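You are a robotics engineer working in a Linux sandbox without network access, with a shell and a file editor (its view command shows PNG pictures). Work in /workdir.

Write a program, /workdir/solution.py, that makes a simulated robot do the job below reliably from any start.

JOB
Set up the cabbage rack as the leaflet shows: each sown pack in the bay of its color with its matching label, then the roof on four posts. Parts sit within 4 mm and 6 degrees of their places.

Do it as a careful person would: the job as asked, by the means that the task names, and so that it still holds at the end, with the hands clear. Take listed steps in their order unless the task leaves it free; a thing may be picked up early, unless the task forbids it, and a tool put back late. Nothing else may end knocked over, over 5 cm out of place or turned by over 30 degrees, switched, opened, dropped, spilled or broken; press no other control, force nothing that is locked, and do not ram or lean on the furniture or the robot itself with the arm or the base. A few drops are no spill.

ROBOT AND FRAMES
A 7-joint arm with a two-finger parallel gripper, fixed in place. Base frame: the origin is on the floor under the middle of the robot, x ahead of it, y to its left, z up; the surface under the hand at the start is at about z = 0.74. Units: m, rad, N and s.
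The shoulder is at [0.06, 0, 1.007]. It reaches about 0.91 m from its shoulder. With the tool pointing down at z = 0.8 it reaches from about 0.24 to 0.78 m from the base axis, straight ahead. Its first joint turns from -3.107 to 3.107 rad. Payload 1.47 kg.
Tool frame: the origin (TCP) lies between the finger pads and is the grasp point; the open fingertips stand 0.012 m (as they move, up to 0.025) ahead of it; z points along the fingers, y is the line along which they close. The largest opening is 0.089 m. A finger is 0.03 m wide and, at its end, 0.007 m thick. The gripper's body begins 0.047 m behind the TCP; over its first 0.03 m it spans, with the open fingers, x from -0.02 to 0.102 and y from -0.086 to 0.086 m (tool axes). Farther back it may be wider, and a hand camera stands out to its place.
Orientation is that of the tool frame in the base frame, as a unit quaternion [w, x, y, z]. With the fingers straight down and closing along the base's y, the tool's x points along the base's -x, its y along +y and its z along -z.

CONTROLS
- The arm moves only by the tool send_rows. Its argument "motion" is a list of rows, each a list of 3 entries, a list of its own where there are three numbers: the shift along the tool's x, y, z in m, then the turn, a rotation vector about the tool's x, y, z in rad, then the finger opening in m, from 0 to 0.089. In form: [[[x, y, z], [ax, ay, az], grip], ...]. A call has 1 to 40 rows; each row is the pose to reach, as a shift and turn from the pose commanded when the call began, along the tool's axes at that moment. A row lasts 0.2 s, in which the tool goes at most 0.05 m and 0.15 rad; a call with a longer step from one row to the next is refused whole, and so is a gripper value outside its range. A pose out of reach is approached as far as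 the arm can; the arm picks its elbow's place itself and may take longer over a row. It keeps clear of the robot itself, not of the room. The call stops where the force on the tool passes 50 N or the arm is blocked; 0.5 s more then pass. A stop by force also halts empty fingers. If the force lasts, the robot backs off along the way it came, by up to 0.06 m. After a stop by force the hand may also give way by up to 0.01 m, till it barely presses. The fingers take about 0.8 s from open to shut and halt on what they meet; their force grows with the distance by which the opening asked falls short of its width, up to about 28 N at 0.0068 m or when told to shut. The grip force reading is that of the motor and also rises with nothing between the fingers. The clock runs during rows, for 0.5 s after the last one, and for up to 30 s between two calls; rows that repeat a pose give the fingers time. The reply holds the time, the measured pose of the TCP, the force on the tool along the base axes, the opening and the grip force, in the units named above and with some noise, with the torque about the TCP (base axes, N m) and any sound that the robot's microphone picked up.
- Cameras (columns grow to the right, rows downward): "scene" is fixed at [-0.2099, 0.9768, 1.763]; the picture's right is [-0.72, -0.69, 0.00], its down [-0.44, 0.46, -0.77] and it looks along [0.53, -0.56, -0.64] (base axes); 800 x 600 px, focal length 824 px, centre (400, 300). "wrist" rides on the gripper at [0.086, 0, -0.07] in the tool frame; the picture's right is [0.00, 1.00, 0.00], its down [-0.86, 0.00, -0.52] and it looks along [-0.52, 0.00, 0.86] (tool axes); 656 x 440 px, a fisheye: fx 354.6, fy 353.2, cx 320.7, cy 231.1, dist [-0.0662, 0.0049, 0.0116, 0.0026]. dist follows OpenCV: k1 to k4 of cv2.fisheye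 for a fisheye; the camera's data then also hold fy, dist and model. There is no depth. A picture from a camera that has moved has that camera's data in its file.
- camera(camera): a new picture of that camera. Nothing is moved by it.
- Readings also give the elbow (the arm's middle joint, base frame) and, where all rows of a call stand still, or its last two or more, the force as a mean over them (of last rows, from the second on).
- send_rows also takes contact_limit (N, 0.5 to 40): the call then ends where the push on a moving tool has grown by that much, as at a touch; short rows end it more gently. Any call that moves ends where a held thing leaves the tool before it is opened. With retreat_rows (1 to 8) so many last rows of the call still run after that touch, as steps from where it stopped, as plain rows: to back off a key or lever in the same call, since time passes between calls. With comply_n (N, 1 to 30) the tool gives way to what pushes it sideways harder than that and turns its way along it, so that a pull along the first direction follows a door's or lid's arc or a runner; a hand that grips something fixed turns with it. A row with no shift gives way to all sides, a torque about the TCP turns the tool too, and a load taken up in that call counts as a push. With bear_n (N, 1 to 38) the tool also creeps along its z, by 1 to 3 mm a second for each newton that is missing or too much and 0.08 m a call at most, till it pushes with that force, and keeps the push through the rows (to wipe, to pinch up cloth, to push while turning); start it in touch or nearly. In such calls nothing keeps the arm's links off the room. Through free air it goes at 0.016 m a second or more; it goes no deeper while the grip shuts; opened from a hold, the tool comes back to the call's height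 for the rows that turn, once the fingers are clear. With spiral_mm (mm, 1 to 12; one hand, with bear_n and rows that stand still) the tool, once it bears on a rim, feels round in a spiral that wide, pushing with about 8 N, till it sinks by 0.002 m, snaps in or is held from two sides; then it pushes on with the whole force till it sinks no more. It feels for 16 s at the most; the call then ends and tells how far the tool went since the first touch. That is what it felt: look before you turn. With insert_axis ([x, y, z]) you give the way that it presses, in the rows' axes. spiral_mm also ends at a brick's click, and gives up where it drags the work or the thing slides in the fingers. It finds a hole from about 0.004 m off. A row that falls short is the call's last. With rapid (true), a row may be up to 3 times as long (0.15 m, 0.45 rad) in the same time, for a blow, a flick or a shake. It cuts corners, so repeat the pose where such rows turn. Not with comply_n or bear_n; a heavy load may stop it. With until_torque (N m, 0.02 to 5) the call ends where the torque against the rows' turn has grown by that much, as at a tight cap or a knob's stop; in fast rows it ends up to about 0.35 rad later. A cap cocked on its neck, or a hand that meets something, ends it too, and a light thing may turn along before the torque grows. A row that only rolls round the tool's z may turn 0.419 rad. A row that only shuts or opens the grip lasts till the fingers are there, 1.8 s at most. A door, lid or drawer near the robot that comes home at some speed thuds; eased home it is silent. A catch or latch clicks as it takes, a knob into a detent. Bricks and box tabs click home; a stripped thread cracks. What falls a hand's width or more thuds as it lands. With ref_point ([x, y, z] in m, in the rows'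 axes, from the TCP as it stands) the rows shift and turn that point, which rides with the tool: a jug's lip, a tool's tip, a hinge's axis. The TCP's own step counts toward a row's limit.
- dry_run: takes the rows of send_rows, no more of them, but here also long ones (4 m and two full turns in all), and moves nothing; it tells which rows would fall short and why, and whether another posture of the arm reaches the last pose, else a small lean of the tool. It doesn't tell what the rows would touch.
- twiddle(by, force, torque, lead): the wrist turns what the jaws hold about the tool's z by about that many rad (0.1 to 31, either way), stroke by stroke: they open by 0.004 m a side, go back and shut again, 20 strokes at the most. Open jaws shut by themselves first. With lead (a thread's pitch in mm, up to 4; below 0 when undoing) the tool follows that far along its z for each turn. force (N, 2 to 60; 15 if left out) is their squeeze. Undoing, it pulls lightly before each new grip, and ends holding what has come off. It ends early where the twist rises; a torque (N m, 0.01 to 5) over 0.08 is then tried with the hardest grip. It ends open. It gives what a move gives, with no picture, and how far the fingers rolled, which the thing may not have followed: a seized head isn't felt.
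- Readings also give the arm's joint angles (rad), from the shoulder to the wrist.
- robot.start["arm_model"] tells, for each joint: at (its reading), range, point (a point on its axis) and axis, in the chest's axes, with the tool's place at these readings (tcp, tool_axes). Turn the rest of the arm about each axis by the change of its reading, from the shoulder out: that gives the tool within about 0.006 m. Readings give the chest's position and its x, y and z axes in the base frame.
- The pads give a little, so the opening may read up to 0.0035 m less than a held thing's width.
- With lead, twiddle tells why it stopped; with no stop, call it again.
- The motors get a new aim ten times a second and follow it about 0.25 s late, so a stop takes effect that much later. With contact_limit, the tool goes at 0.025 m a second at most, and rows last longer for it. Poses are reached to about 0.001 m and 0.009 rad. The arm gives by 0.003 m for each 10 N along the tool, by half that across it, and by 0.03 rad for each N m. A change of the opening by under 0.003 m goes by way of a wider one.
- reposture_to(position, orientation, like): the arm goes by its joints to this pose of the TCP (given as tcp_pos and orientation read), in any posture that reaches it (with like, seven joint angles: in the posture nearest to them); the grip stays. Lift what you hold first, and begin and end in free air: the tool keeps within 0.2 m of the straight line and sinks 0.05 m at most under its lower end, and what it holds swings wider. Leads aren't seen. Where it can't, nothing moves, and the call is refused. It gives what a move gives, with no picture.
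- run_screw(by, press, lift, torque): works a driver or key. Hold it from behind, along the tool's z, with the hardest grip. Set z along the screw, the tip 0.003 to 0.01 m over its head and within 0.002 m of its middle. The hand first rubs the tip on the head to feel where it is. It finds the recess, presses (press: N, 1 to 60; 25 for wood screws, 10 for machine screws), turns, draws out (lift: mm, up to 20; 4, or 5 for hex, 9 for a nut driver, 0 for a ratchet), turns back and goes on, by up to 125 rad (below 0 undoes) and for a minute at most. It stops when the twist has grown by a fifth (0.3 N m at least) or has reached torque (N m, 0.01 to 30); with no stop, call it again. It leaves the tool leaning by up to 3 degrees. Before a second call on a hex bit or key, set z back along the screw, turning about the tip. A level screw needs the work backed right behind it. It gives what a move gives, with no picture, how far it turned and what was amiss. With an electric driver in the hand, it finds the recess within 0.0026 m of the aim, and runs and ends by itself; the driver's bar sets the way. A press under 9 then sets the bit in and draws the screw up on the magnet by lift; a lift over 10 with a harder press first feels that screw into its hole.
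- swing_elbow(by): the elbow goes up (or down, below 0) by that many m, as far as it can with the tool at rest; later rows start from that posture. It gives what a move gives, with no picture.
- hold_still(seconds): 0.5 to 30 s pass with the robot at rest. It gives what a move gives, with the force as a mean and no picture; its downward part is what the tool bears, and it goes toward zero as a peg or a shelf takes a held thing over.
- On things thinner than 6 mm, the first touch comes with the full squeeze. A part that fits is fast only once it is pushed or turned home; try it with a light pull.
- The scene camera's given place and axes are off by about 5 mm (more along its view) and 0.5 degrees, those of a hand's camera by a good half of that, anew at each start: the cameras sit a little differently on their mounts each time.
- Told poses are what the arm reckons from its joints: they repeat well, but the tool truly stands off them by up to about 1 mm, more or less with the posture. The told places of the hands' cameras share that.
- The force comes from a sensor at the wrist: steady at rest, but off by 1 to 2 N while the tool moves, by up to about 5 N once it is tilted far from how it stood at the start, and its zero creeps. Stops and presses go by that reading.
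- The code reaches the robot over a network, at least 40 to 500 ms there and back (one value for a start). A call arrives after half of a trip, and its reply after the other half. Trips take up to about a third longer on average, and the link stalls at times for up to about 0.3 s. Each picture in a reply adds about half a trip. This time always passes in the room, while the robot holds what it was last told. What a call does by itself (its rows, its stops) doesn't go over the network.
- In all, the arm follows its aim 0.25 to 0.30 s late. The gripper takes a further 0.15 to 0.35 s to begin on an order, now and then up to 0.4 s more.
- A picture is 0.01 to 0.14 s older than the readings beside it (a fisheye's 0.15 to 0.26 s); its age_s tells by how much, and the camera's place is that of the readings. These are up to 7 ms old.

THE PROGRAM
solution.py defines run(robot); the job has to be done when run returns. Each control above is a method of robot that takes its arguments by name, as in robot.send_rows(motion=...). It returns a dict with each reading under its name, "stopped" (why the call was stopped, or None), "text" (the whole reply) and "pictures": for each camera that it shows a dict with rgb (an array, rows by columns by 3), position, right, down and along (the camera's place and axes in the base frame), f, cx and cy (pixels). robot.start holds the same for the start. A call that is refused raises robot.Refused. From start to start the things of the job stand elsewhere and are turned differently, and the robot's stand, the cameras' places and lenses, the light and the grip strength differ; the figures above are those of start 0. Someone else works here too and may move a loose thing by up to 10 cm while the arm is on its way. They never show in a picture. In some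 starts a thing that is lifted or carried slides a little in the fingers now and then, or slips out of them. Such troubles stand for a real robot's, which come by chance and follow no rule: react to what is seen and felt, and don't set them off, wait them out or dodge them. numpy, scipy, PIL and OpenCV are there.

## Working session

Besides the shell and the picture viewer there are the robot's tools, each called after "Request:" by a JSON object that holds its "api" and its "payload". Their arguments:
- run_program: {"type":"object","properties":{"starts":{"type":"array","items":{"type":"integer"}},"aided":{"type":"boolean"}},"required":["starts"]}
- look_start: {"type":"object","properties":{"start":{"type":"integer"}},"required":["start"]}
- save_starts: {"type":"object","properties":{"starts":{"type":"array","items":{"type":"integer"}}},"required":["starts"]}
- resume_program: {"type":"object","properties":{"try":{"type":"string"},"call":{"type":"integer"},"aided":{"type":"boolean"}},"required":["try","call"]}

Start 0 reads:
t: 0.0
tcp_pos: [0.4074, -0.2191, 1.0464]
orientation: [0.0, 0.0, 1.0, 0.001]
ft_force: [0.0, 0.0, 0.0]
torque: [0.0, 0.0, 0.0]
finger_gap: 0.0889
gripper_force: 0.1
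joint angles: [-0.719, -0.234, 0.14, 2.056, 0.035, 1.318, 2.548]
elbow: [0.052, 0.017, 1.304]
chest position: [0.0, 0.0001, 1.0069]
chest axes: [[1.0, 0.0, 0.0], [0.0, 1.0, 0.0], [0.0, 0.0, 1.0]]
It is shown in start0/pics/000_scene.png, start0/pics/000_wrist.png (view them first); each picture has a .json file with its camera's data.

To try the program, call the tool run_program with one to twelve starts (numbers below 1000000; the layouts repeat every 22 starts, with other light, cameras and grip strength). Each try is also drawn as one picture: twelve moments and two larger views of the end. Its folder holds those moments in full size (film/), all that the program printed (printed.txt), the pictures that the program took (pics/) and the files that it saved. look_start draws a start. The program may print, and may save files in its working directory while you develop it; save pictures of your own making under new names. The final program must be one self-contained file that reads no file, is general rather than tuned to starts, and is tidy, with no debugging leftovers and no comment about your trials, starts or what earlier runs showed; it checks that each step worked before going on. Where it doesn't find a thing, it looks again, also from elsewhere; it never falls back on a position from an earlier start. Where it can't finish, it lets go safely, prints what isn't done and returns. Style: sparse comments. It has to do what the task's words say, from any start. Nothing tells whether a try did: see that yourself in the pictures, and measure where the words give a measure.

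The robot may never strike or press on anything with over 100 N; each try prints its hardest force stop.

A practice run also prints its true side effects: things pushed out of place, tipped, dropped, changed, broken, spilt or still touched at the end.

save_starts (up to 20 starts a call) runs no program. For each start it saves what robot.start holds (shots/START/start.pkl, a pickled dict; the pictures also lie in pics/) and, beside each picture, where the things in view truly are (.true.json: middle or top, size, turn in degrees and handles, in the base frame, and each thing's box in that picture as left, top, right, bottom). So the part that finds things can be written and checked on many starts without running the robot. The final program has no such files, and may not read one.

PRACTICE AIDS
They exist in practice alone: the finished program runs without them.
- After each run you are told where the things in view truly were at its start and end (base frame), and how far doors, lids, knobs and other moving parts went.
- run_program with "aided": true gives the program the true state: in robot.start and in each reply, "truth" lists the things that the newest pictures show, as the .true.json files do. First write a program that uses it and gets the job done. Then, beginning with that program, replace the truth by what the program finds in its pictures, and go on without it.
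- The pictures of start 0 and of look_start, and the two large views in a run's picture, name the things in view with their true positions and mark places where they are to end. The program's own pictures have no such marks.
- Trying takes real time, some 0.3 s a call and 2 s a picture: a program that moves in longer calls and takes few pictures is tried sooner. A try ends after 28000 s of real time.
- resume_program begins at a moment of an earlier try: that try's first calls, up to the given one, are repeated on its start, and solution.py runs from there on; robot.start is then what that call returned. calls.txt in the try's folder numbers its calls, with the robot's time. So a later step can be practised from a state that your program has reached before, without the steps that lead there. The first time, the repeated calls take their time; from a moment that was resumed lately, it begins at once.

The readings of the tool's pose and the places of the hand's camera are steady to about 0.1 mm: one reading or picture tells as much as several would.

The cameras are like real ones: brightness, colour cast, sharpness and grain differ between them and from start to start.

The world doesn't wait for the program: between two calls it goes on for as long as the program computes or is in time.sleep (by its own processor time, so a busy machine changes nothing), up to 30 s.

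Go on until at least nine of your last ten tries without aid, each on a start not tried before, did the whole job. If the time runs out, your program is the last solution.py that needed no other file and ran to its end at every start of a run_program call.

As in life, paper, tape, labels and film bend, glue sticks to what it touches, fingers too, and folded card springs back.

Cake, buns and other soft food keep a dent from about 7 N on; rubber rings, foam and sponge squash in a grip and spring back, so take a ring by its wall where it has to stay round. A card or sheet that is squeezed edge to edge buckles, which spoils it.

```bash
cd /workdir; ls -laR . | head -50; cat start0/pics/*.json; nproc; free -g
```

```text
.:
total 16
drwxr-xr-x  4 agent agent 4096 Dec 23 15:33 .
drwxr-xr-x 22 root  root  4096 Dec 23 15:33 ..
drwxr-xr-x  2 agent agent 4096 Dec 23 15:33 pics
drwxr-xr-x  3 agent agent 4096 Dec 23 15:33 start0

./pics:
total 8
drwxr-xr-x 2 agent agent 4096 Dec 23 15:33 .
drwxr-xr-x 4 agent agent 4096 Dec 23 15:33 ..

./start0:
total 12
drwxr-xr-x 3 agent agent 4096 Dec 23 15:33 .
drwxr-xr-x 4 agent agent 4096 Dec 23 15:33 ..
drwxr-xr-x 2 agent agent 4096 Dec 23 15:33 pics

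./start0/pics:
total 1504
drwxr-xr-x 2 agent agent    4096 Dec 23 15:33 .
drwxr-xr-x 3 agent agent    4096 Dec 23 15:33 ..
-rw-r--r-- 1 agent agent     198 Jan  1  1970 000_scene.json
-rw-r--r-- 1 agent agent 1049130 Jan  1  1970 000_scene.png
-rw-r--r-- 1 agent agent     272 Jan  1  1970 000_wrist.json
-rw-r--r-- 1 agent agent  470500 Jan  1  1970 000_wrist.png
{"position": [-0.2099, 0.9768, 1.763], "right": [-0.7237, -0.6901, 0.0], "down": [-0.439, 0.4603, -0.7716], "along": [0.5325, -0.5584, -0.6361], "f": 824.2, "cx": 400.0, "cy": 300.0, "age_s": 0.021}{"position": [0.3216, -0.2185, 1.1174], "right": [-0.0013, 1.0, 0.0014], "down": [0.8561, 0.0004, 0.5168], "along": [0.5168, 0.0018, -0.8561], "f": 354.6, "cx": 320.7, "cy": 231.1, "fy": 353.2, "dist": [-0.0662, 0.0049, 0.0116, 0.0026], "model": "fisheye", "age_s": 0.178}2
               total        used        free      shared  buff/cache   available
Mem:               3           0           3           0           0           3
Swap:              0           0           0
```

View /workdir/start0/pics/000_scene.png

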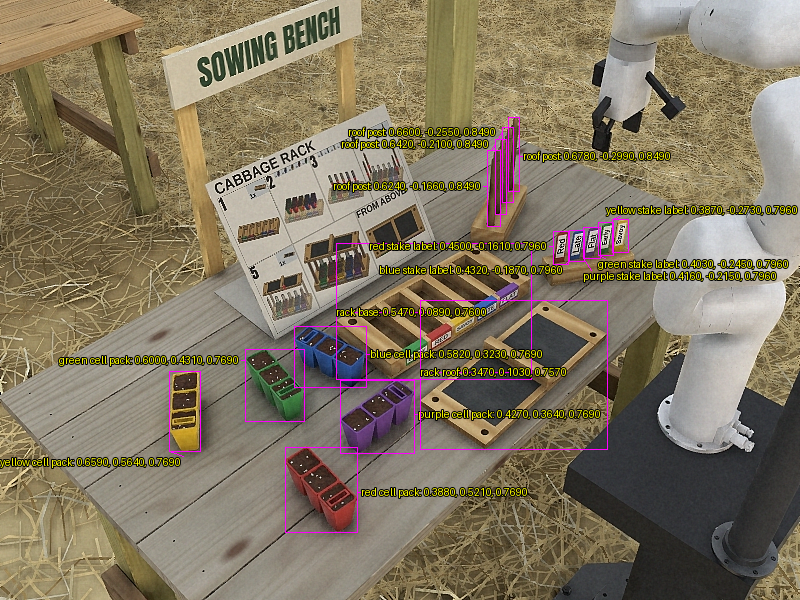

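View /workdir/start0/pics/000_wrist.png

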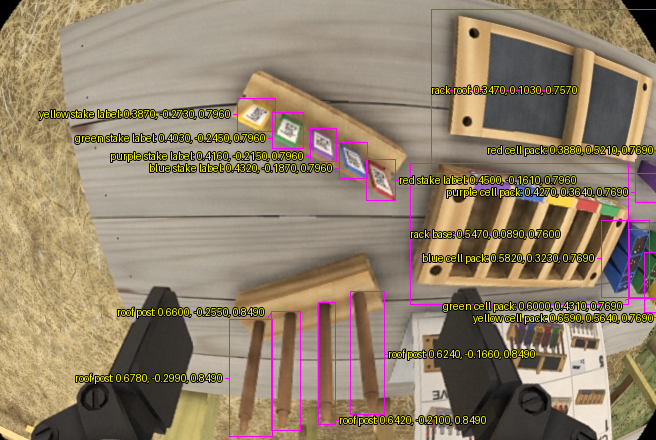

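Request:
{"api": "save_starts", "payload": {"starts": [0,1,2,3,4,5,6,7,8,9,10,11,12,13,14,15,16,17,18,19]}}

```text
shots/0: start.pkl, pics/000_scene.true.json, pics/000_wrist.true.json
shots/1: start.pkl, pics/000_scene.true.json, pics/000_wrist.true.json
shots/2: start.pkl, pics/000_scene.true.json, pics/000_wrist.true.json
shots/3: start.pkl, pics/000_scene.true.json, pics/000_wrist.true.json
shots/4: start.pkl, pics/000_scene.true.json, pics/000_wrist.true.json
shots/5: start.pkl, pics/000_scene.true.json, pics/000_wrist.true.json
shots/6: start.pkl, pics/000_scene.true.json, pics/000_wrist.true.json
shots/7: start.pkl, pics/000_scene.true.json, pics/000_wrist.true.json
shots/8: start.pkl, pics/000_scene.true.json, pics/000_wrist.true.json
shots/9: start.pkl, pics/000_scene.true.json, pics/000_wrist.true.json
shots/10: start.pkl, pics/000_scene.true.json, pics/000_wrist.true.json
shots/11: start.pkl, pics/000_scene.true.json, pics/000_wrist.true.json
shots/12: start.pkl, pics/000_scene.true.json, pics/000_wrist.true.json
shots/13: start.pkl, pics/000_scene.true.json, pics/000_wrist.true.json
shots/14: start.pkl, pics/000_scene.true.json, pics/000_wrist.true.json
shots/15: start.pkl, pics/000_scene.true.json, pics/000_wrist.true.json
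shots/16: start.pkl, pics/000_scene.true.json, pics/000_wrist.true.json
shots/17: start.pkl, pics/000_scene.true.json, pics/000_wrist.true.json
shots/18: start.pkl, pics/000_scene.true.json, pics/000_wrist.true.json
shots/19: start.pkl, pics/000_scene.true.json, pics/000_wrist.true.json
```

```bash
cd /workdir; ls -R shots | head -30; ls pics | head; python3 -c "import sys,cv2,numpy,scipy; print(sys.version, cv2.__version__, numpy.__version__, scipy.__version__)"; pip list 2>/dev/null
```

```text
shots:
0
1
10
11
12
13
14
15
16
17
18
19
2
3
4
5
6
7
8
9

shots/0:
pics
start.pkl

shots/0/pics:
000_scene.json
000_scene.png
000_scene.true.json
3.13.15 (main, Aug  5 2026, 12:25:43) [GCC 15.3.0] 4.12.0 2.3.5 1.16.1
```

View /workdir/shots/0/pics/000_scene.png

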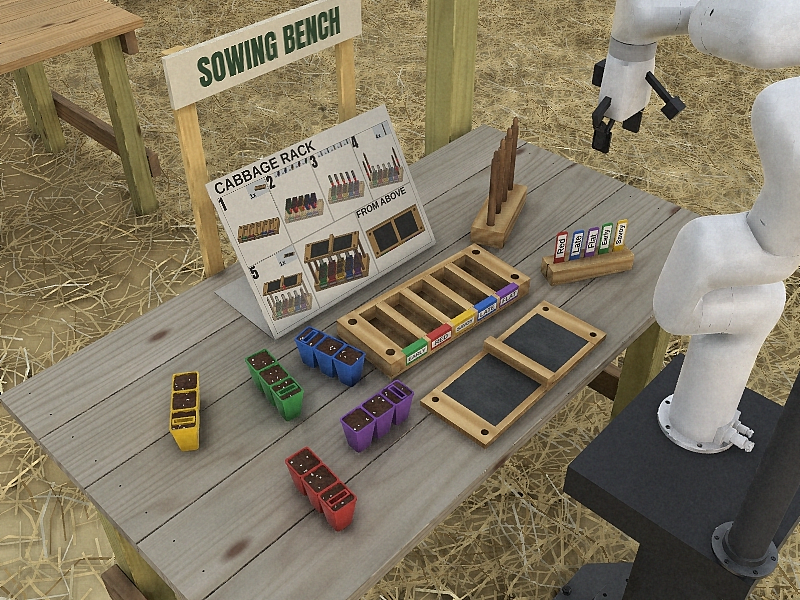

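```bash
cd /workdir; mkdir -p tmp; cat > mont.py <<'E'
import sys,cv2,numpy as np
def mont(files,cols,out,scale=1.0):
    ims=[cv2.imread(f) if isinstance(f,str) else f for f in files]
    if scale!=1: ims=[cv2.resize(i,None,fx=scale,fy=scale,interpolation=cv2.INTER_AREA if scale<1 else cv2.INTER_CUBIC) for i in ims]
    h=max(i.shape[0] for i in ims);w=max(i.shape[1] for i in ims)
    rows=(len(ims)+cols-1)//cols
    M=np.zeros((rows*h,cols*w,3),np.uint8)
    for k,i in enumerate(ims): M[k//cols*h:k//cols*h+i.shape[0],k%cols*w:k%cols*w+i.shape[1]]=i
    cv2.imwrite(out,M)
if __name__=='__main__':
    mont(sys.argv[4:],int(sys.argv[2]),sys.argv[1],float(sys.argv[3]))
E
python3 mont.py tmp/a.png 3 0.8 shots/{1,2,3,4,5,6}/pics/000_scene.png
python3 mont.py tmp/b.png 3 0.8 shots/{7,8,9,10,11,12}/pics/000_scene.png
python3 mont.py tmp/c.png 3 0.8 shots/{13,14,15,16,17,18}/pics/000_scene.png
python3 - <<'E'
import json,pickle
for s in range(20):
    T=json.load(open(f'shots/{s}/pics/000_scene.true.json'))['things']
    d=pickle.load(open(f'shots/{s}/start.pkl','rb'))
    print(s,d['tcp_pos'],d['orientation'],d['chest position'],d['pictures']['scene']['position'],d['pictures']['scene']['f'],d['pictures']['wrist']['f'],len(T))
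    for t in T:
        if 'label' in t['name'] and 'red' not in t['name']: continue
        print('    ',t['name'],t['centre'],t['size'],t['yaw'],t['tilt'],t['foot_top_z'])
E
```

```text
0 [0.4074, -0.2191, 1.0464] [0.0, 0.0, 1.0, 0.001] [0.0, 0.0001, 1.0069] [-0.2099  0.9768  1.763 ] 824.2 354.6 16
     rack base [0.547, 0.089, 0.76] [0.35, 0.15, 0.04] -95.0 0 [0.74, 0.78]
     green cell pack [0.6, 0.431, 0.769] [0.042, 0.124, 0.058] 80.0 0 [0.74, 0.798]
     red cell pack [0.388, 0.521, 0.769] [0.042, 0.124, 0.058] 84.0 0 [0.74, 0.798]
     red stake label [0.45, -0.161, 0.796] [0.022, 0.002, 0.1] -119.0 2 [0.746, 0.846]
     yellow cell pack [0.659, 0.564, 0.769] [0.042, 0.124, 0.058] 53.0 0 [0.74, 0.798]
     blue cell pack [0.582, 0.323, 0.769] [0.042, 0.124, 0.058] -81.0 0 [0.74, 0.798]
     purple cell pack [0.427, 0.364, 0.769] [0.042, 0.124, 0.058] 177.0 0 [0.74, 0.798]
     roof post [0.624, -0.166, 0.849] [0.016, 0.016, 0.206] -68.0 0 [0.746, 0.952]
     roof post [0.642, -0.21, 0.849] [0.016, 0.016, 0.206] -68.0 0 [0.746, 0.952]
     roof post [0.66, -0.255, 0.849] [0.016, 0.016, 0.206] -68.0 0 [0.746, 0.952]
     roof post [0.678, -0.299, 0.849] [0.016, 0.016, 0.206] -68.0 0 [0.746, 0.952]
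     rack roof [0.347, 0.103, 0.757] [0.35, 0.138, 0.034] -90.0 0 [0.74, 0.774]
1 [0.3845, 0.3702, 1.0949] [0.0, 0.001, 1.0, 0.0] [0.0002, -0.0002, 1.0071] [ 0.2033 -0.4324  1.5787] 773.6 354.6 16
     rack base [0.615, 0.179, 0.76] [0.35, 0.15, 0.04] -85.0 0 [0.74, 0.78]
     green cell pack [0.636, 0.527, 0.769] [0.042, 0.124, 0.058] 107.0 0 [0.74, 0.798]
     red cell pack [0.493, 0.448, 0.769] [0.042, 0.124, 0.058] -134.0 0 [0.74, 0.798]
     red stake label [0.397, -0.055, 0.796] [0.022, 0.002, 0.1] -57.0 2 [0.746, 0.846]
     yellow cell pack [0.67, 0.635, 0.769] [0.042, 0.124, 0.058] -91.0 0 [0.74, 0.798]
     blue cell pack [0.632, 0.442, 0.769] [0.042, 0.124, 0.058] -89.0 0 [0.74, 0.798]
     purple cell pack [0.425, 0.623, 0.769] [0.042, 0.124, 0.058] 22.0 0 [0.74, 0.798]
     roof post [0.624, -0.078, 0.849] [0.016, 0.016, 0.206] -73.0 0 [0.746, 0.952]
     roof post [0.638, -0.124, 0.849] [0.016, 0.016, 0.206] -73.0 0 [0.746, 0.952]
     roof post [0.652, -0.17, 0.849] [0.016, 0.016, 0.206] -73.0 0 [0.746, 0.952]
     roof post [0.666, -0.216, 0.849] [0.016, 0.016, 0.206] -73.0 0 [0.746, 0.952]
     rack roof [0.407, 0.18, 0.757] [0.35, 0.138, 0.034] -94.0 0 [0.74, 0.774]
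2 [0.3667, -0.1544, 1.1107] [0.001, 0.001, 1.0, 0.0] [-0.0, 0.0001, 1.0071] [0.2515 0.346  1.8545] 488.5 354.6 16
     rack base [0.638, 0.131, 0.76] [0.35, 0.15, 0.04] -94.0 0 [0.74, 0.78]
     green cell pack [0.805, 0.398, 0.769] [0.042, 0.124, 0.058] 13.0 0 [0.74, 0.798]
     red cell pack [0.568, 0.493, 0.769] [0.042, 0.124, 0.058] 18.0 0 [0.74, 0.798]
     red stake label [0.41, -0.105, 0.796] [0.022, 0.002, 0.1] -83.0 2 [0.746, 0.846]
     yellow cell pack [0.702, 0.536, 0.769] [0.042, 0.124, 0.058] -102.0 0 [0.74, 0.798]
     blue cell pack [0.629, 0.363, 0.769] [0.042, 0.124, 0.058] -91.0 0 [0.74, 0.798]
     purple cell pack [0.409, 0.531, 0.769] [0.042, 0.124, 0.058] 21.0 0 [0.74, 0.798]
     roof post [0.582, -0.141, 0.849] [0.016, 0.016, 0.206] -59.0 0 [0.746, 0.952]
     roof post [0.607, -0.182, 0.849] [0.016, 0.016, 0.206] -59.0 0 [0.746, 0.952]
     roof post [0.632, -0.223, 0.849] [0.016, 0.016, 0.206] -59.0 0 [0.746, 0.952]
     roof post [0.656, -0.264, 0.849] [0.016, 0.016, 0.206] -59.0 0 [0.746, 0.952]
     rack roof [0.403, 0.152, 0.757] [0.35, 0.138, 0.034] -88.0 0 [0.74, 0.774]
3 [0.4109, 0.3276, 1.0549] [0.0, 0.0, 1.0, 0.0] [0.0001, 0.0001, 1.007] [ 0.1704 -0.8273  1.7275] 824.2 354.6 16
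     rack base [0.615, 0.122, 0.76] [0.35, 0.15, 0.04] -88.0 0 [0.74, 0.78]
     green cell pack [0.53, 0.532, 0.769] [0.042, 0.124, 0.058] -179.0 0 [0.74, 0.798]
     red cell pack [0.411, 0.412, 0.769] [0.042, 0.124, 0.058] -87.0 0 [0.74, 0.798]
     red stake label [0.493, -0.107, 0.796] [0.022, 0.002, 0.1] -94.0 2 [0.746, 0.846]
     yellow cell pack [0.724, 0.578, 0.769] [0.042, 0.124, 0.058] 81.0 0 [0.74, 0.798]
     blue cell pack [0.63, 0.351, 0.769] [0.042, 0.124, 0.058] -93.0 0 [0.74, 0.798]
     purple cell pack [0.442, 0.561, 0.769] [0.042, 0.124, 0.058] 179.0 0 [0.74, 0.798]
     roof post [0.605, -0.131, 0.849] [0.016, 0.016, 0.206] -99.0 0 [0.746, 0.952]
     roof post [0.598, -0.179, 0.849] [0.016, 0.016, 0.206] -99.0 0 [0.746, 0.952]
     roof post [0.59, -0.226, 0.849] [0.016, 0.016, 0.206] -99.0 0 [0.746, 0.952]
     roof post [0.583, -0.274, 0.849] [0.016, 0.016, 0.206] -99.0 0 [0.746, 0.952]
     rack roof [0.416, 0.169, 0.757] [0.35, 0.138, 0.034] -93.0 0 [0.74, 0.774]
4 [0.3918, 0.0002, 1.0841] [-0.001, 0.0, 1.0, 0.0] [-0.0001, 0.0001, 1.0069] [0.143  0.776  1.5895] 529.8 354.6 16
     rack base [0.598, 0.079, 0.76] [0.35, 0.15, 0.04] -98.0 0 [0.74, 0.78]
     green cell pack [0.624, 0.445, 0.769] [0.042, 0.124, 0.058] -84.0 0 [0.74, 0.798]
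     red cell pack [0.38, 0.362, 0.769] [0.042, 0.124, 0.058] -117.0 0 [0.74, 0.798]
     red stake label [0.383, -0.115, 0.796] [0.022, 0.002, 0.1] -87.0 2 [0.746, 0.846]
     yellow cell pack [0.677, 0.532, 0.769] [0.042, 0.124, 0.058] -95.0 0 [0.74, 0.798]
     blue cell pack [0.667, 0.338, 0.769] [0.042, 0.124, 0.058] -54.0 0 [0.74, 0.798]
     purple cell pack [0.439, 0.567, 0.769] [0.042, 0.124, 0.058] 100.0 0 [0.74, 0.798]
     roof post [0.597, -0.199, 0.849] [0.016, 0.016, 0.206] -82.0 0 [0.746, 0.952]
     roof post [0.603, -0.247, 0.849] [0.016, 0.016, 0.206] -82.0 0 [0.746, 0.952]
     roof post [0.609, -0.294, 0.849] [0.016, 0.016, 0.206] -82.0 0 [0.746, 0.952]
     roof post [0.615, -0.342, 0.849] [0.016, 0.016, 0.206] -82.0 0 [0.746, 0.952]
     rack roof [0.406, 0.11, 0.757] [0.35, 0.138, 0.034] -90.0 0 [0.74, 0.774]
5 [0.4998, 0.0131, 1.0252] [0.001, 0.0, 1.0, -0.001] [0.0001, -0.0, 1.0068] [-0.3973  0.7618  1.72  ] 824.2 354.6 16
     rack base [0.559, 0.045, 0.76] [0.35, 0.15, 0.04] -94.0 0 [0.74, 0.78]
     green cell pack [0.66, 0.446, 0.769] [0.042, 0.124, 0.058] 123.0 0 [0.74, 0.798]
     red cell pack [0.409, 0.274, 0.769] [0.042, 0.124, 0.058] -87.0 0 [0.74, 0.798]
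     red stake label [0.482, -0.219, 0.796] [0.022, 0.002, 0.1] -98.0 2 [0.746, 0.846]
     yellow cell pack [0.46, 0.549, 0.769] [0.042, 0.124, 0.058] -103.0 0 [0.74, 0.798]
     blue cell pack [0.581, 0.312, 0.769] [0.042, 0.124, 0.058] -78.0 0 [0.74, 0.798]
     purple cell pack [0.42, 0.422, 0.769] [0.042, 0.124, 0.058] -126.0 0 [0.74, 0.798]
     roof post [0.665, -0.214, 0.849] [0.016, 0.016, 0.206] -95.0 0 [0.746, 0.952]
     roof post [0.66, -0.262, 0.849] [0.016, 0.016, 0.206] -95.0 0 [0.746, 0.952]
     roof post [0.656, -0.309, 0.849] [0.016, 0.016, 0.206] -95.0 0 [0.746, 0.952]
     roof post [0.652, -0.357, 0.849] [0.016, 0.016, 0.206] -95.0 0 [0.746, 0.952]
     rack roof [0.337, 0.013, 0.757] [0.35, 0.138, 0.034] -95.0 0 [0.74, 0.774]
6 [0.4329, -0.029, 1.1013] [0.0, 0.0, 1.0, 0.0] [0.0001, 0.0, 1.0071] [0.1793 0.9838 1.825 ] 748.6 354.6 16
     rack base [0.605, 0.059, 0.76] [0.35, 0.15, 0.04] -93.0 0 [0.74, 0.78]
     green cell pack [0.711, 0.494, 0.769] [0.042, 0.124, 0.058] 74.0 0 [0.74, 0.798]
     red cell pack [0.42, 0.333, 0.769] [0.042, 0.124, 0.058] -103.0 0 [0.74, 0.798]
     red stake label [0.479, -0.184, 0.796] [0.022, 0.002, 0.1] -100.0 2 [0.746, 0.846]
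     yellow cell pack [0.546, 0.44, 0.769] [0.042, 0.124, 0.058] 7.0 0 [0.74, 0.798]
     blue cell pack [0.679, 0.36, 0.769] [0.042, 0.124, 0.058] 0.0 0 [0.74, 0.798]
     purple cell pack [0.438, 0.475, 0.769] [0.042, 0.124, 0.058] -164.0 0 [0.74, 0.798]
     roof post [0.594, -0.197, 0.849] [0.016, 0.016, 0.206] -99.0 0 [0.746, 0.952]
     roof post [0.587, -0.244, 0.849] [0.016, 0.016, 0.206] -99.0 0 [0.746, 0.952]
     roof post [0.58, -0.292, 0.849] [0.016, 0.016, 0.206] -99.0 0 [0.746, 0.952]
     roof post [0.573, -0.339, 0.849] [0.016, 0.016, 0.206] -99.0 0 [0.746, 0.952]
     rack roof [0.413, 0.098, 0.757] [0.35, 0.138, 0.034] -90.0 0 [0.74, 0.774]
7 [0.4167, 0.0215, 1.0363] [0.0, 0.001, 1.0, 0.0] [0.0001, 0.0, 1.007] [-0.38    1.0267  1.5523] 824.2 354.6 16
     rack base [0.564, 0.216, 0.76] [0.35, 0.15, 0.04] -87.0 0 [0.74, 0.78]
     green cell pack [0.591, 0.523, 0.769] [0.042, 0.124, 0.058] -98.0 0 [0.74, 0.798]
     red cell pack [0.381, 0.446, 0.769] [0.042, 0.124, 0.058] 77.0 0 [0.74, 0.798]
     red stake label [0.382, -0.029, 0.796] [0.022, 0.002, 0.1] -113.0 2 [0.746, 0.846]
     yellow cell pack [0.687, 0.615, 0.769] [0.042, 0.124, 0.058] 116.0 0 [0.74, 0.798]
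     blue cell pack [0.557, 0.438, 0.769] [0.042, 0.124, 0.058] -88.0 0 [0.74, 0.798]
     purple cell pack [0.365, 0.586, 0.769] [0.042, 0.124, 0.058] 33.0 0 [0.74, 0.798]
     roof post [0.599, -0.087, 0.849] [0.016, 0.016, 0.206] -64.0 0 [0.746, 0.952]
     roof post [0.62, -0.13, 0.849] [0.016, 0.016, 0.206] -64.0 0 [0.746, 0.952]
     roof post [0.641, -0.173, 0.849] [0.016, 0.016, 0.206] -64.0 0 [0.746, 0.952]
     roof post [0.662, -0.216, 0.849] [0.016, 0.016, 0.206] -64.0 0 [0.746, 0.952]
     rack roof [0.384, 0.209, 0.757] [0.35, 0.138, 0.034] -92.0 0 [0.74, 0.774]
8 [0.333, 0.2618, 1.0056] [0.0, 0.0, 1.0, 0.0] [0.0002, -0.0001, 1.0069] [ 0.2911 -0.5156  1.6687] 701.1 354.6 16
     rack base [0.566, 0.021, 0.76] [0.35, 0.15, 0.04] -92.0 0 [0.74, 0.78]
     green cell pack [0.654, 0.354, 0.769] [0.042, 0.124, 0.058] 95.0 0 [0.74, 0.798]
     red cell pack [0.364, 0.305, 0.769] [0.042, 0.124, 0.058] -86.0 0 [0.74, 0.798]
     red stake label [0.405, -0.185, 0.796] [0.022, 0.002, 0.1] -117.0 2 [0.746, 0.846]
     yellow cell pack [0.51, 0.552, 0.769] [0.042, 0.124, 0.058] 109.0 0 [0.74, 0.798]
     blue cell pack [0.511, 0.287, 0.769] [0.042, 0.124, 0.058] -97.0 0 [0.74, 0.798]
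     purple cell pack [0.385, 0.429, 0.769] [0.042, 0.124, 0.058] 102.0 0 [0.74, 0.798]
     roof post [0.647, -0.232, 0.849] [0.016, 0.016, 0.206] -111.0 0 [0.746, 0.952]
     roof post [0.63, -0.277, 0.849] [0.016, 0.016, 0.206] -111.0 0 [0.746, 0.952]
     roof post [0.613, -0.322, 0.849] [0.016, 0.016, 0.206] -111.0 0 [0.746, 0.952]
     roof post [0.595, -0.367, 0.849] [0.016, 0.016, 0.206] -111.0 0 [0.746, 0.952]
     rack roof [0.39, 0.052, 0.757] [0.35, 0.138, 0.034] -93.0 0 [0.74, 0.774]
9 [0.3855, 0.0679, 1.0593] [0.0, 0.001, 1.0, 0.0] [0.0001, 0.0003, 1.007] [0.1045 0.7464 1.6453] 496.9 354.6 16
     rack base [0.545, 0.163, 0.76] [0.35, 0.15, 0.04] -93.0 0 [0.74, 0.78]
     green cell pack [0.476, 0.465, 0.769] [0.042, 0.124, 0.058] -87.0 0 [0.74, 0.798]
     red cell pack [0.396, 0.398, 0.769] [0.042, 0.124, 0.058] -87.0 0 [0.74, 0.798]
     red stake label [0.319, -0.068, 0.796] [0.022, 0.002, 0.1] -87.0 2 [0.746, 0.846]
     yellow cell pack [0.57, 0.582, 0.769] [0.042, 0.124, 0.058] 110.0 0 [0.74, 0.798]
     blue cell pack [0.603, 0.401, 0.769] [0.042, 0.124, 0.058] -88.0 0 [0.74, 0.798]
     purple cell pack [0.383, 0.61, 0.769] [0.042, 0.124, 0.058] -13.0 0 [0.74, 0.798]
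     roof post [0.649, -0.116, 0.849] [0.016, 0.016, 0.206] -118.0 0 [0.746, 0.952]
     roof post [0.627, -0.159, 0.849] [0.016, 0.016, 0.206] -118.0 0 [0.746, 0.952]
     roof post [0.604, -0.201, 0.849] [0.016, 0.016, 0.206] -118.0 0 [0.746, 0.952]
     roof post [0.582, -0.244, 0.849] [0.016, 0.016, 0.206] -118.0 0 [0.746, 0.952]
     rack roof [0.362, 0.168, 0.757] [0.35, 0.138, 0.034] -86.0 0 [0.74, 0.774]
10 [0.2702, 0.3274, 1.0339] [0.0, -0.001, 1.0, 0.0] [-0.0002, -0.0001, 1.0071] [ 0.3293 -0.6723  1.6829] 824.2 354.6 16
     rack base [0.398, 0.467, 0.76] [0.35, 0.15, 0.04] -59.0 0 [0.74, 0.78]
     green cell pack [0.217, 0.773, 0.769] [0.042, 0.124, 0.058] 77.0 0 [0.74, 0.798]
     red cell pack [0.069, 0.52, 0.769] [0.042, 0.124, 0.058] -42.0 0 [0.74, 0.798]
     red stake label [0.426, 0.141, 0.796] [0.022, 0.002, 0.1] -12.0 2 [0.746, 0.846]
     yellow cell pack [-0.049, 0.753, 0.769] [0.042, 0.124, 0.058] 96.0 0 [0.74, 0.798]
     blue cell pack [0.187, 0.61, 0.769] [0.042, 0.124, 0.058] -47.0 0 [0.74, 0.798]
     purple cell pack [0.013, 0.59, 0.769] [0.042, 0.124, 0.058] -68.0 0 [0.74, 0.798]
     roof post [0.602, 0.298, 0.849] [0.016, 0.016, 0.206] -44.0 0 [0.746, 0.952]
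     roof post [0.636, 0.264, 0.849] [0.016, 0.016, 0.206] -44.0 0 [0.746, 0.952]
     roof post [0.671, 0.23, 0.849] [0.016, 0.016, 0.206] -44.0 0 [0.746, 0.952]
     roof post [0.705, 0.197, 0.849] [0.016, 0.016, 0.206] -44.0 0 [0.746, 0.952]
     rack roof [0.257, 0.303, 0.757] [0.35, 0.138, 0.034] -47.0 0 [0.74, 0.774]
11 [0.4607, 0.2458, 1.0512] [0.0, 0.001, 1.0, 0.0] [-0.0, -0.0001, 1.007] [ 0.3031 -0.5143  1.6851] 729.3 354.6 16
     rack base [0.581, 0.043, 0.76] [0.35, 0.15, 0.04] -93.0 0 [0.74, 0.78]
     green cell pack [0.572, 0.391, 0.769] [0.042, 0.124, 0.058] 63.0 0 [0.74, 0.798]
     red cell pack [0.421, 0.301, 0.769] [0.042, 0.124, 0.058] -106.0 0 [0.74, 0.798]
     red stake label [0.515, -0.214, 0.796] [0.022, 0.002, 0.1] -74.0 2 [0.746, 0.846]
     yellow cell pack [0.65, 0.513, 0.769] [0.042, 0.124, 0.058] -118.0 0 [0.74, 0.798]
     blue cell pack [0.57, 0.287, 0.769] [0.042, 0.124, 0.058] -108.0 0 [0.74, 0.798]
     purple cell pack [0.422, 0.471, 0.769] [0.042, 0.124, 0.058] 97.0 0 [0.74, 0.798]
     roof post [0.665, -0.228, 0.849] [0.016, 0.016, 0.206] -70.0 0 [0.746, 0.952]
     roof post [0.681, -0.273, 0.849] [0.016, 0.016, 0.206] -70.0 0 [0.746, 0.952]
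     roof post [0.697, -0.319, 0.849] [0.016, 0.016, 0.206] -70.0 0 [0.746, 0.952]
     roof post [0.713, -0.364, 0.849] [0.016, 0.016, 0.206] -70.0 0 [0.746, 0.952]
     rack roof [0.395, 0.045, 0.757] [0.35, 0.138, 0.034] -92.0 0 [0.74, 0.774]
12 [0.4208, -0.057, 1.0823] [0.0, 0.0, 1.0, 0.0] [-0.0001, -0.0001, 1.0071] [0.0954 0.7036 1.6853] 506.4 354.6 16
     rack base [0.538, 0.074, 0.76] [0.35, 0.15, 0.04] -95.0 0 [0.74, 0.78]
     green cell pack [0.62, 0.44, 0.769] [0.042, 0.124, 0.058] -93.0 0 [0.74, 0.798]
     red cell pack [0.412, 0.604, 0.769] [0.042, 0.124, 0.058] 62.0 0 [0.74, 0.798]
     red stake label [0.398, -0.164, 0.796] [0.022, 0.002, 0.1] -91.0 2 [0.746, 0.846]
     yellow cell pack [0.326, 0.39, 0.769] [0.042, 0.124, 0.058] 11.0 0 [0.74, 0.798]
     blue cell pack [0.594, 0.343, 0.769] [0.042, 0.124, 0.058] -70.0 0 [0.74, 0.798]
     purple cell pack [0.471, 0.433, 0.769] [0.042, 0.124, 0.058] -10.0 0 [0.74, 0.798]
     roof post [0.712, -0.159, 0.849] [0.016, 0.016, 0.206] -106.0 0 [0.746, 0.952]
     roof post [0.699, -0.205, 0.849] [0.016, 0.016, 0.206] -106.0 0 [0.746, 0.952]
     roof post [0.686, -0.252, 0.849] [0.016, 0.016, 0.206] -106.0 0 [0.746, 0.952]
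     roof post [0.672, -0.298, 0.849] [0.016, 0.016, 0.206] -106.0 0 [0.746, 0.952]
     rack roof [0.35, 0.062, 0.757] [0.35, 0.138, 0.034] -91.0 0 [0.74, 0.774]
13 [0.3505, 0.4027, 1.0986] [0.0, 0.0, 1.0, 0.0] [-0.0001, -0.0001, 1.0072] [ 0.3261 -0.632   1.585 ] 673.6 354.6 16
     rack base [0.546, 0.042, 0.76] [0.35, 0.15, 0.04] -96.0 0 [0.74, 0.78]
     green cell pack [0.505, 0.369, 0.769] [0.042, 0.124, 0.058] -92.0 0 [0.74, 0.798]
     red cell pack [0.348, 0.276, 0.769] [0.042, 0.124, 0.058] -74.0 0 [0.74, 0.798]
     red stake label [0.357, -0.207, 0.796] [0.022, 0.002, 0.1] -91.0 2 [0.746, 0.846]
     yellow cell pack [0.641, 0.481, 0.769] [0.042, 0.124, 0.058] -95.0 0 [0.74, 0.798]
     blue cell pack [0.545, 0.287, 0.769] [0.042, 0.124, 0.058] 102.0 0 [0.74, 0.798]
     purple cell pack [0.35, 0.433, 0.769] [0.042, 0.124, 0.058] 76.0 0 [0.74, 0.798]
     roof post [0.594, -0.24, 0.849] [0.016, 0.016, 0.206] -118.0 0 [0.746, 0.952]
     roof post [0.571, -0.282, 0.849] [0.016, 0.016, 0.206] -118.0 0 [0.746, 0.952]
     roof post [0.548, -0.325, 0.849] [0.016, 0.016, 0.206] -118.0 0 [0.746, 0.952]
     roof post [0.525, -0.367, 0.849] [0.016, 0.016, 0.206] -118.0 0 [0.746, 0.952]
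     rack roof [0.343, 0.038, 0.757] [0.35, 0.138, 0.034] -89.0 0 [0.74, 0.774]
14 [0.3808, 0.0809, 1.1066] [0.0, 0.0, 1.0, 0.0] [0.0001, -0.0001, 1.0069] [0.2112 0.7158 1.6698] 527.0 354.6 16
     rack base [0.617, 0.144, 0.76] [0.35, 0.15, 0.04] -102.0 0 [0.74, 0.78]
     green cell pack [0.726, 0.54, 0.769] [0.042, 0.124, 0.058] -89.0 0 [0.74, 0.798]
     red cell pack [0.454, 0.385, 0.769] [0.042, 0.124, 0.058] -89.0 0 [0.74, 0.798]
     red stake label [0.414, -0.102, 0.796] [0.022, 0.002, 0.1] -96.0 2 [0.746, 0.846]
     yellow cell pack [0.508, 0.5, 0.769] [0.042, 0.124, 0.058] 17.0 0 [0.74, 0.798]
     blue cell pack [0.637, 0.435, 0.769] [0.042, 0.124, 0.058] 29.0 0 [0.74, 0.798]
     purple cell pack [0.385, 0.508, 0.769] [0.042, 0.124, 0.058] 149.0 0 [0.74, 0.798]
     roof post [0.618, -0.105, 0.849] [0.016, 0.016, 0.206] -113.0 0 [0.746, 0.952]
     roof post [0.6, -0.149, 0.849] [0.016, 0.016, 0.206] -113.0 0 [0.746, 0.952]
     roof post [0.581, -0.193, 0.849] [0.016, 0.016, 0.206] -113.0 0 [0.746, 0.952]
     roof post [0.562, -0.237, 0.849] [0.016, 0.016, 0.206] -113.0 0 [0.746, 0.952]
     rack roof [0.416, 0.153, 0.757] [0.35, 0.138, 0.034] -93.0 0 [0.74, 0.774]
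15 [0.0565, 0.4063, 1.0316] [0.0, 0.0, 1.0, 0.001] [-0.0002, 0.0, 1.007] [ 0.4143 -0.238   1.7148] 772.2 354.6 16
     rack base [0.437, 0.401, 0.76] [0.35, 0.15, 0.04] -46.0 0 [0.74, 0.78]
     green cell pack [0.254, 0.587, 0.769] [0.042, 0.124, 0.058] -62.0 0 [0.74, 0.798]
     red cell pack [0.13, 0.424, 0.769] [0.042, 0.124, 0.058] 120.0 0 [0.74, 0.798]
     red stake label [0.531, 0.158, 0.796] [0.022, 0.002, 0.1] -68.0 2 [0.746, 0.846]
     yellow cell pack [0.091, 0.619, 0.769] [0.042, 0.124, 0.058] -13.0 0 [0.74, 0.798]
     blue cell pack [0.139, 0.8, 0.769] [0.042, 0.124, 0.058] -68.0 0 [0.74, 0.798]
     purple cell pack [0.044, 0.505, 0.769] [0.042, 0.124, 0.058] -125.0 0 [0.74, 0.798]
     roof post [0.617, 0.198, 0.849] [0.016, 0.016, 0.206] -41.0 0 [0.746, 0.952]
     roof post [0.654, 0.166, 0.849] [0.016, 0.016, 0.206] -41.0 0 [0.746, 0.952]
     roof post [0.69, 0.135, 0.849] [0.016, 0.016, 0.206] -41.0 0 [0.746, 0.952]
     roof post [0.727, 0.104, 0.849] [0.016, 0.016, 0.206] -41.0 0 [0.746, 0.952]
     rack roof [0.309, 0.273, 0.757] [0.35, 0.138, 0.034] -51.0 0 [0.74, 0.774]
16 [0.4611, 0.0462, 1.0652] [0.001, 0.0, 1.0, 0.002] [0.0002, 0.0001, 1.007] [-0.3176  1.0759  1.6813] 824.2 354.6 16
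     rack base [0.545, 0.187, 0.76] [0.35, 0.15, 0.04] -89.0 0 [0.74, 0.78]
     green cell pack [0.508, 0.581, 0.769] [0.042, 0.124, 0.058] -104.0 0 [0.74, 0.798]
     red cell pack [0.351, 0.437, 0.769] [0.042, 0.124, 0.058] -100.0 0 [0.74, 0.798]
     red stake label [0.343, -0.019, 0.796] [0.022, 0.002, 0.1] -87.0 2 [0.746, 0.846]
     yellow cell pack [0.54, 0.719, 0.769] [0.042, 0.124, 0.058] -77.0 0 [0.74, 0.798]
     blue cell pack [0.591, 0.439, 0.769] [0.042, 0.124, 0.058] -87.0 0 [0.74, 0.798]
     purple cell pack [0.348, 0.605, 0.769] [0.042, 0.124, 0.058] 26.0 0 [0.74, 0.798]
     roof post [0.557, -0.05, 0.849] [0.016, 0.016, 0.206] -83.0 0 [0.746, 0.952]
     roof post [0.563, -0.098, 0.849] [0.016, 0.016, 0.206] -83.0 0 [0.746, 0.952]
     roof post [0.568, -0.146, 0.849] [0.016, 0.016, 0.206] -83.0 0 [0.746, 0.952]
     roof post [0.574, -0.193, 0.849] [0.016, 0.016, 0.206] -83.0 0 [0.746, 0.952]
     rack roof [0.363, 0.203, 0.757] [0.35, 0.138, 0.034] -85.0 0 [0.74, 0.774]
17 [0.2948, 0.3936, 1.065] [0.0, 0.0, 1.0, 0.0] [0.0002, -0.0001, 1.007] [ 0.0415 -0.4705  1.4373] 623.4 354.6 16
     rack base [0.662, 0.159, 0.76] [0.35, 0.15, 0.04] -92.0 0 [0.74, 0.78]
     green cell pack [0.694, 0.498, 0.769] [0.042, 0.124, 0.058] -88.0 0 [0.74, 0.798]
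     red cell pack [0.433, 0.384, 0.769] [0.042, 0.124, 0.058] -87.0 0 [0.74, 0.798]
     red stake label [0.58, -0.067, 0.796] [0.022, 0.002, 0.1] -90.0 2 [0.746, 0.846]
     yellow cell pack [0.596, 0.609, 0.769] [0.042, 0.124, 0.058] -109.0 0 [0.74, 0.798]
     blue cell pack [0.722, 0.417, 0.769] [0.042, 0.124, 0.058] -110.0 0 [0.74, 0.798]
     purple cell pack [0.457, 0.503, 0.769] [0.042, 0.124, 0.058] -137.0 0 [0.74, 0.798]
     roof post [0.671, -0.107, 0.849] [0.016, 0.016, 0.206] -74.0 0 [0.746, 0.952]
     roof post [0.684, -0.153, 0.849] [0.016, 0.016, 0.206] -74.0 0 [0.746, 0.952]
     roof post [0.698, -0.199, 0.849] [0.016, 0.016, 0.206] -74.0 0 [0.746, 0.952]
     roof post [0.711, -0.245, 0.849] [0.016, 0.016, 0.206] -74.0 0 [0.746, 0.952]
     rack roof [0.461, 0.165, 0.757] [0.35, 0.138, 0.034] -92.0 0 [0.74, 0.774]
18 [0.4178, 0.2395, 1.0462] [0.0, 0.0, 1.0, 0.0] [-0.0, -0.0, 1.007] [ 0.1985 -0.3854  1.5896] 751.2 354.6 16
     rack base [0.609, 0.192, 0.76] [0.35, 0.15, 0.04] -77.0 0 [0.74, 0.78]
     green cell pack [0.664, 0.538, 0.769] [0.042, 0.124, 0.058] -79.0 0 [0.74, 0.798]
     red cell pack [0.41, 0.422, 0.769] [0.042, 0.124, 0.058] -60.0 0 [0.74, 0.798]
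     red stake label [0.44, -0.049, 0.796] [0.022, 0.002, 0.1] -92.0 2 [0.746, 0.846]
     yellow cell pack [0.51, 0.644, 0.769] [0.042, 0.124, 0.058] -31.0 0 [0.74, 0.798]
     blue cell pack [0.613, 0.459, 0.769] [0.042, 0.124, 0.058] -80.0 0 [0.74, 0.798]
     purple cell pack [0.407, 0.563, 0.769] [0.042, 0.124, 0.058] 171.0 0 [0.74, 0.798]
     roof post [0.633, -0.09, 0.849] [0.016, 0.016, 0.206] -113.0 0 [0.746, 0.952]
     roof post [0.614, -0.134, 0.849] [0.016, 0.016, 0.206] -113.0 0 [0.746, 0.952]
     roof post [0.595, -0.178, 0.849] [0.016, 0.016, 0.206] -113.0 0 [0.746, 0.952]
     roof post [0.576, -0.222, 0.849] [0.016, 0.016, 0.206] -113.0 0 [0.746, 0.952]
     rack roof [0.398, 0.178, 0.757] [0.35, 0.138, 0.034] -88.0 0 [0.74, 0.774]
19 [0.4955, -0.1963, 1.0757] [0.0, 0.0, 1.0, 0.0] [-0.0001, 0.0002, 1.007] [0.1253 0.6715 1.6404] 505.6 354.6 16
     rack base [0.612, 0.099, 0.76] [0.35, 0.15, 0.04] -90.0 0 [0.74, 0.78]
     green cell pack [0.61, 0.408, 0.769] [0.042, 0.124, 0.058] -97.0 0 [0.74, 0.798]
     red cell pack [0.452, 0.329, 0.769] [0.042, 0.124, 0.058] 74.0 0 [0.74, 0.798]
     red stake label [0.494, -0.174, 0.796] [0.022, 0.002, 0.1] -91.0 2 [0.746, 0.846]
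     yellow cell pack [0.593, 0.54, 0.769] [0.042, 0.124, 0.058] 114.0 0 [0.74, 0.798]
     blue cell pack [0.597, 0.342, 0.769] [0.042, 0.124, 0.058] 91.0 0 [0.74, 0.798]
     purple cell pack [0.414, 0.505, 0.769] [0.042, 0.124, 0.058] 11.0 0 [0.74, 0.798]
     roof post [0.619, -0.201, 0.849] [0.016, 0.016, 0.206] -104.0 0 [0.746, 0.952]
     roof post [0.607, -0.247, 0.849] [0.016, 0.016, 0.206] -104.0 0 [0.746, 0.952]
     roof post [0.596, -0.294, 0.849] [0.016, 0.016, 0.206] -104.0 0 [0.746, 0.952]
     roof post [0.584, -0.34, 0.849] [0.016, 0.016, 0.206] -104.0 0 [0.746, 0.952]
     rack roof [0.431, 0.087, 0.757] [0.35, 0.138, 0.034] -94.0 0 [0.74, 0.774]
```

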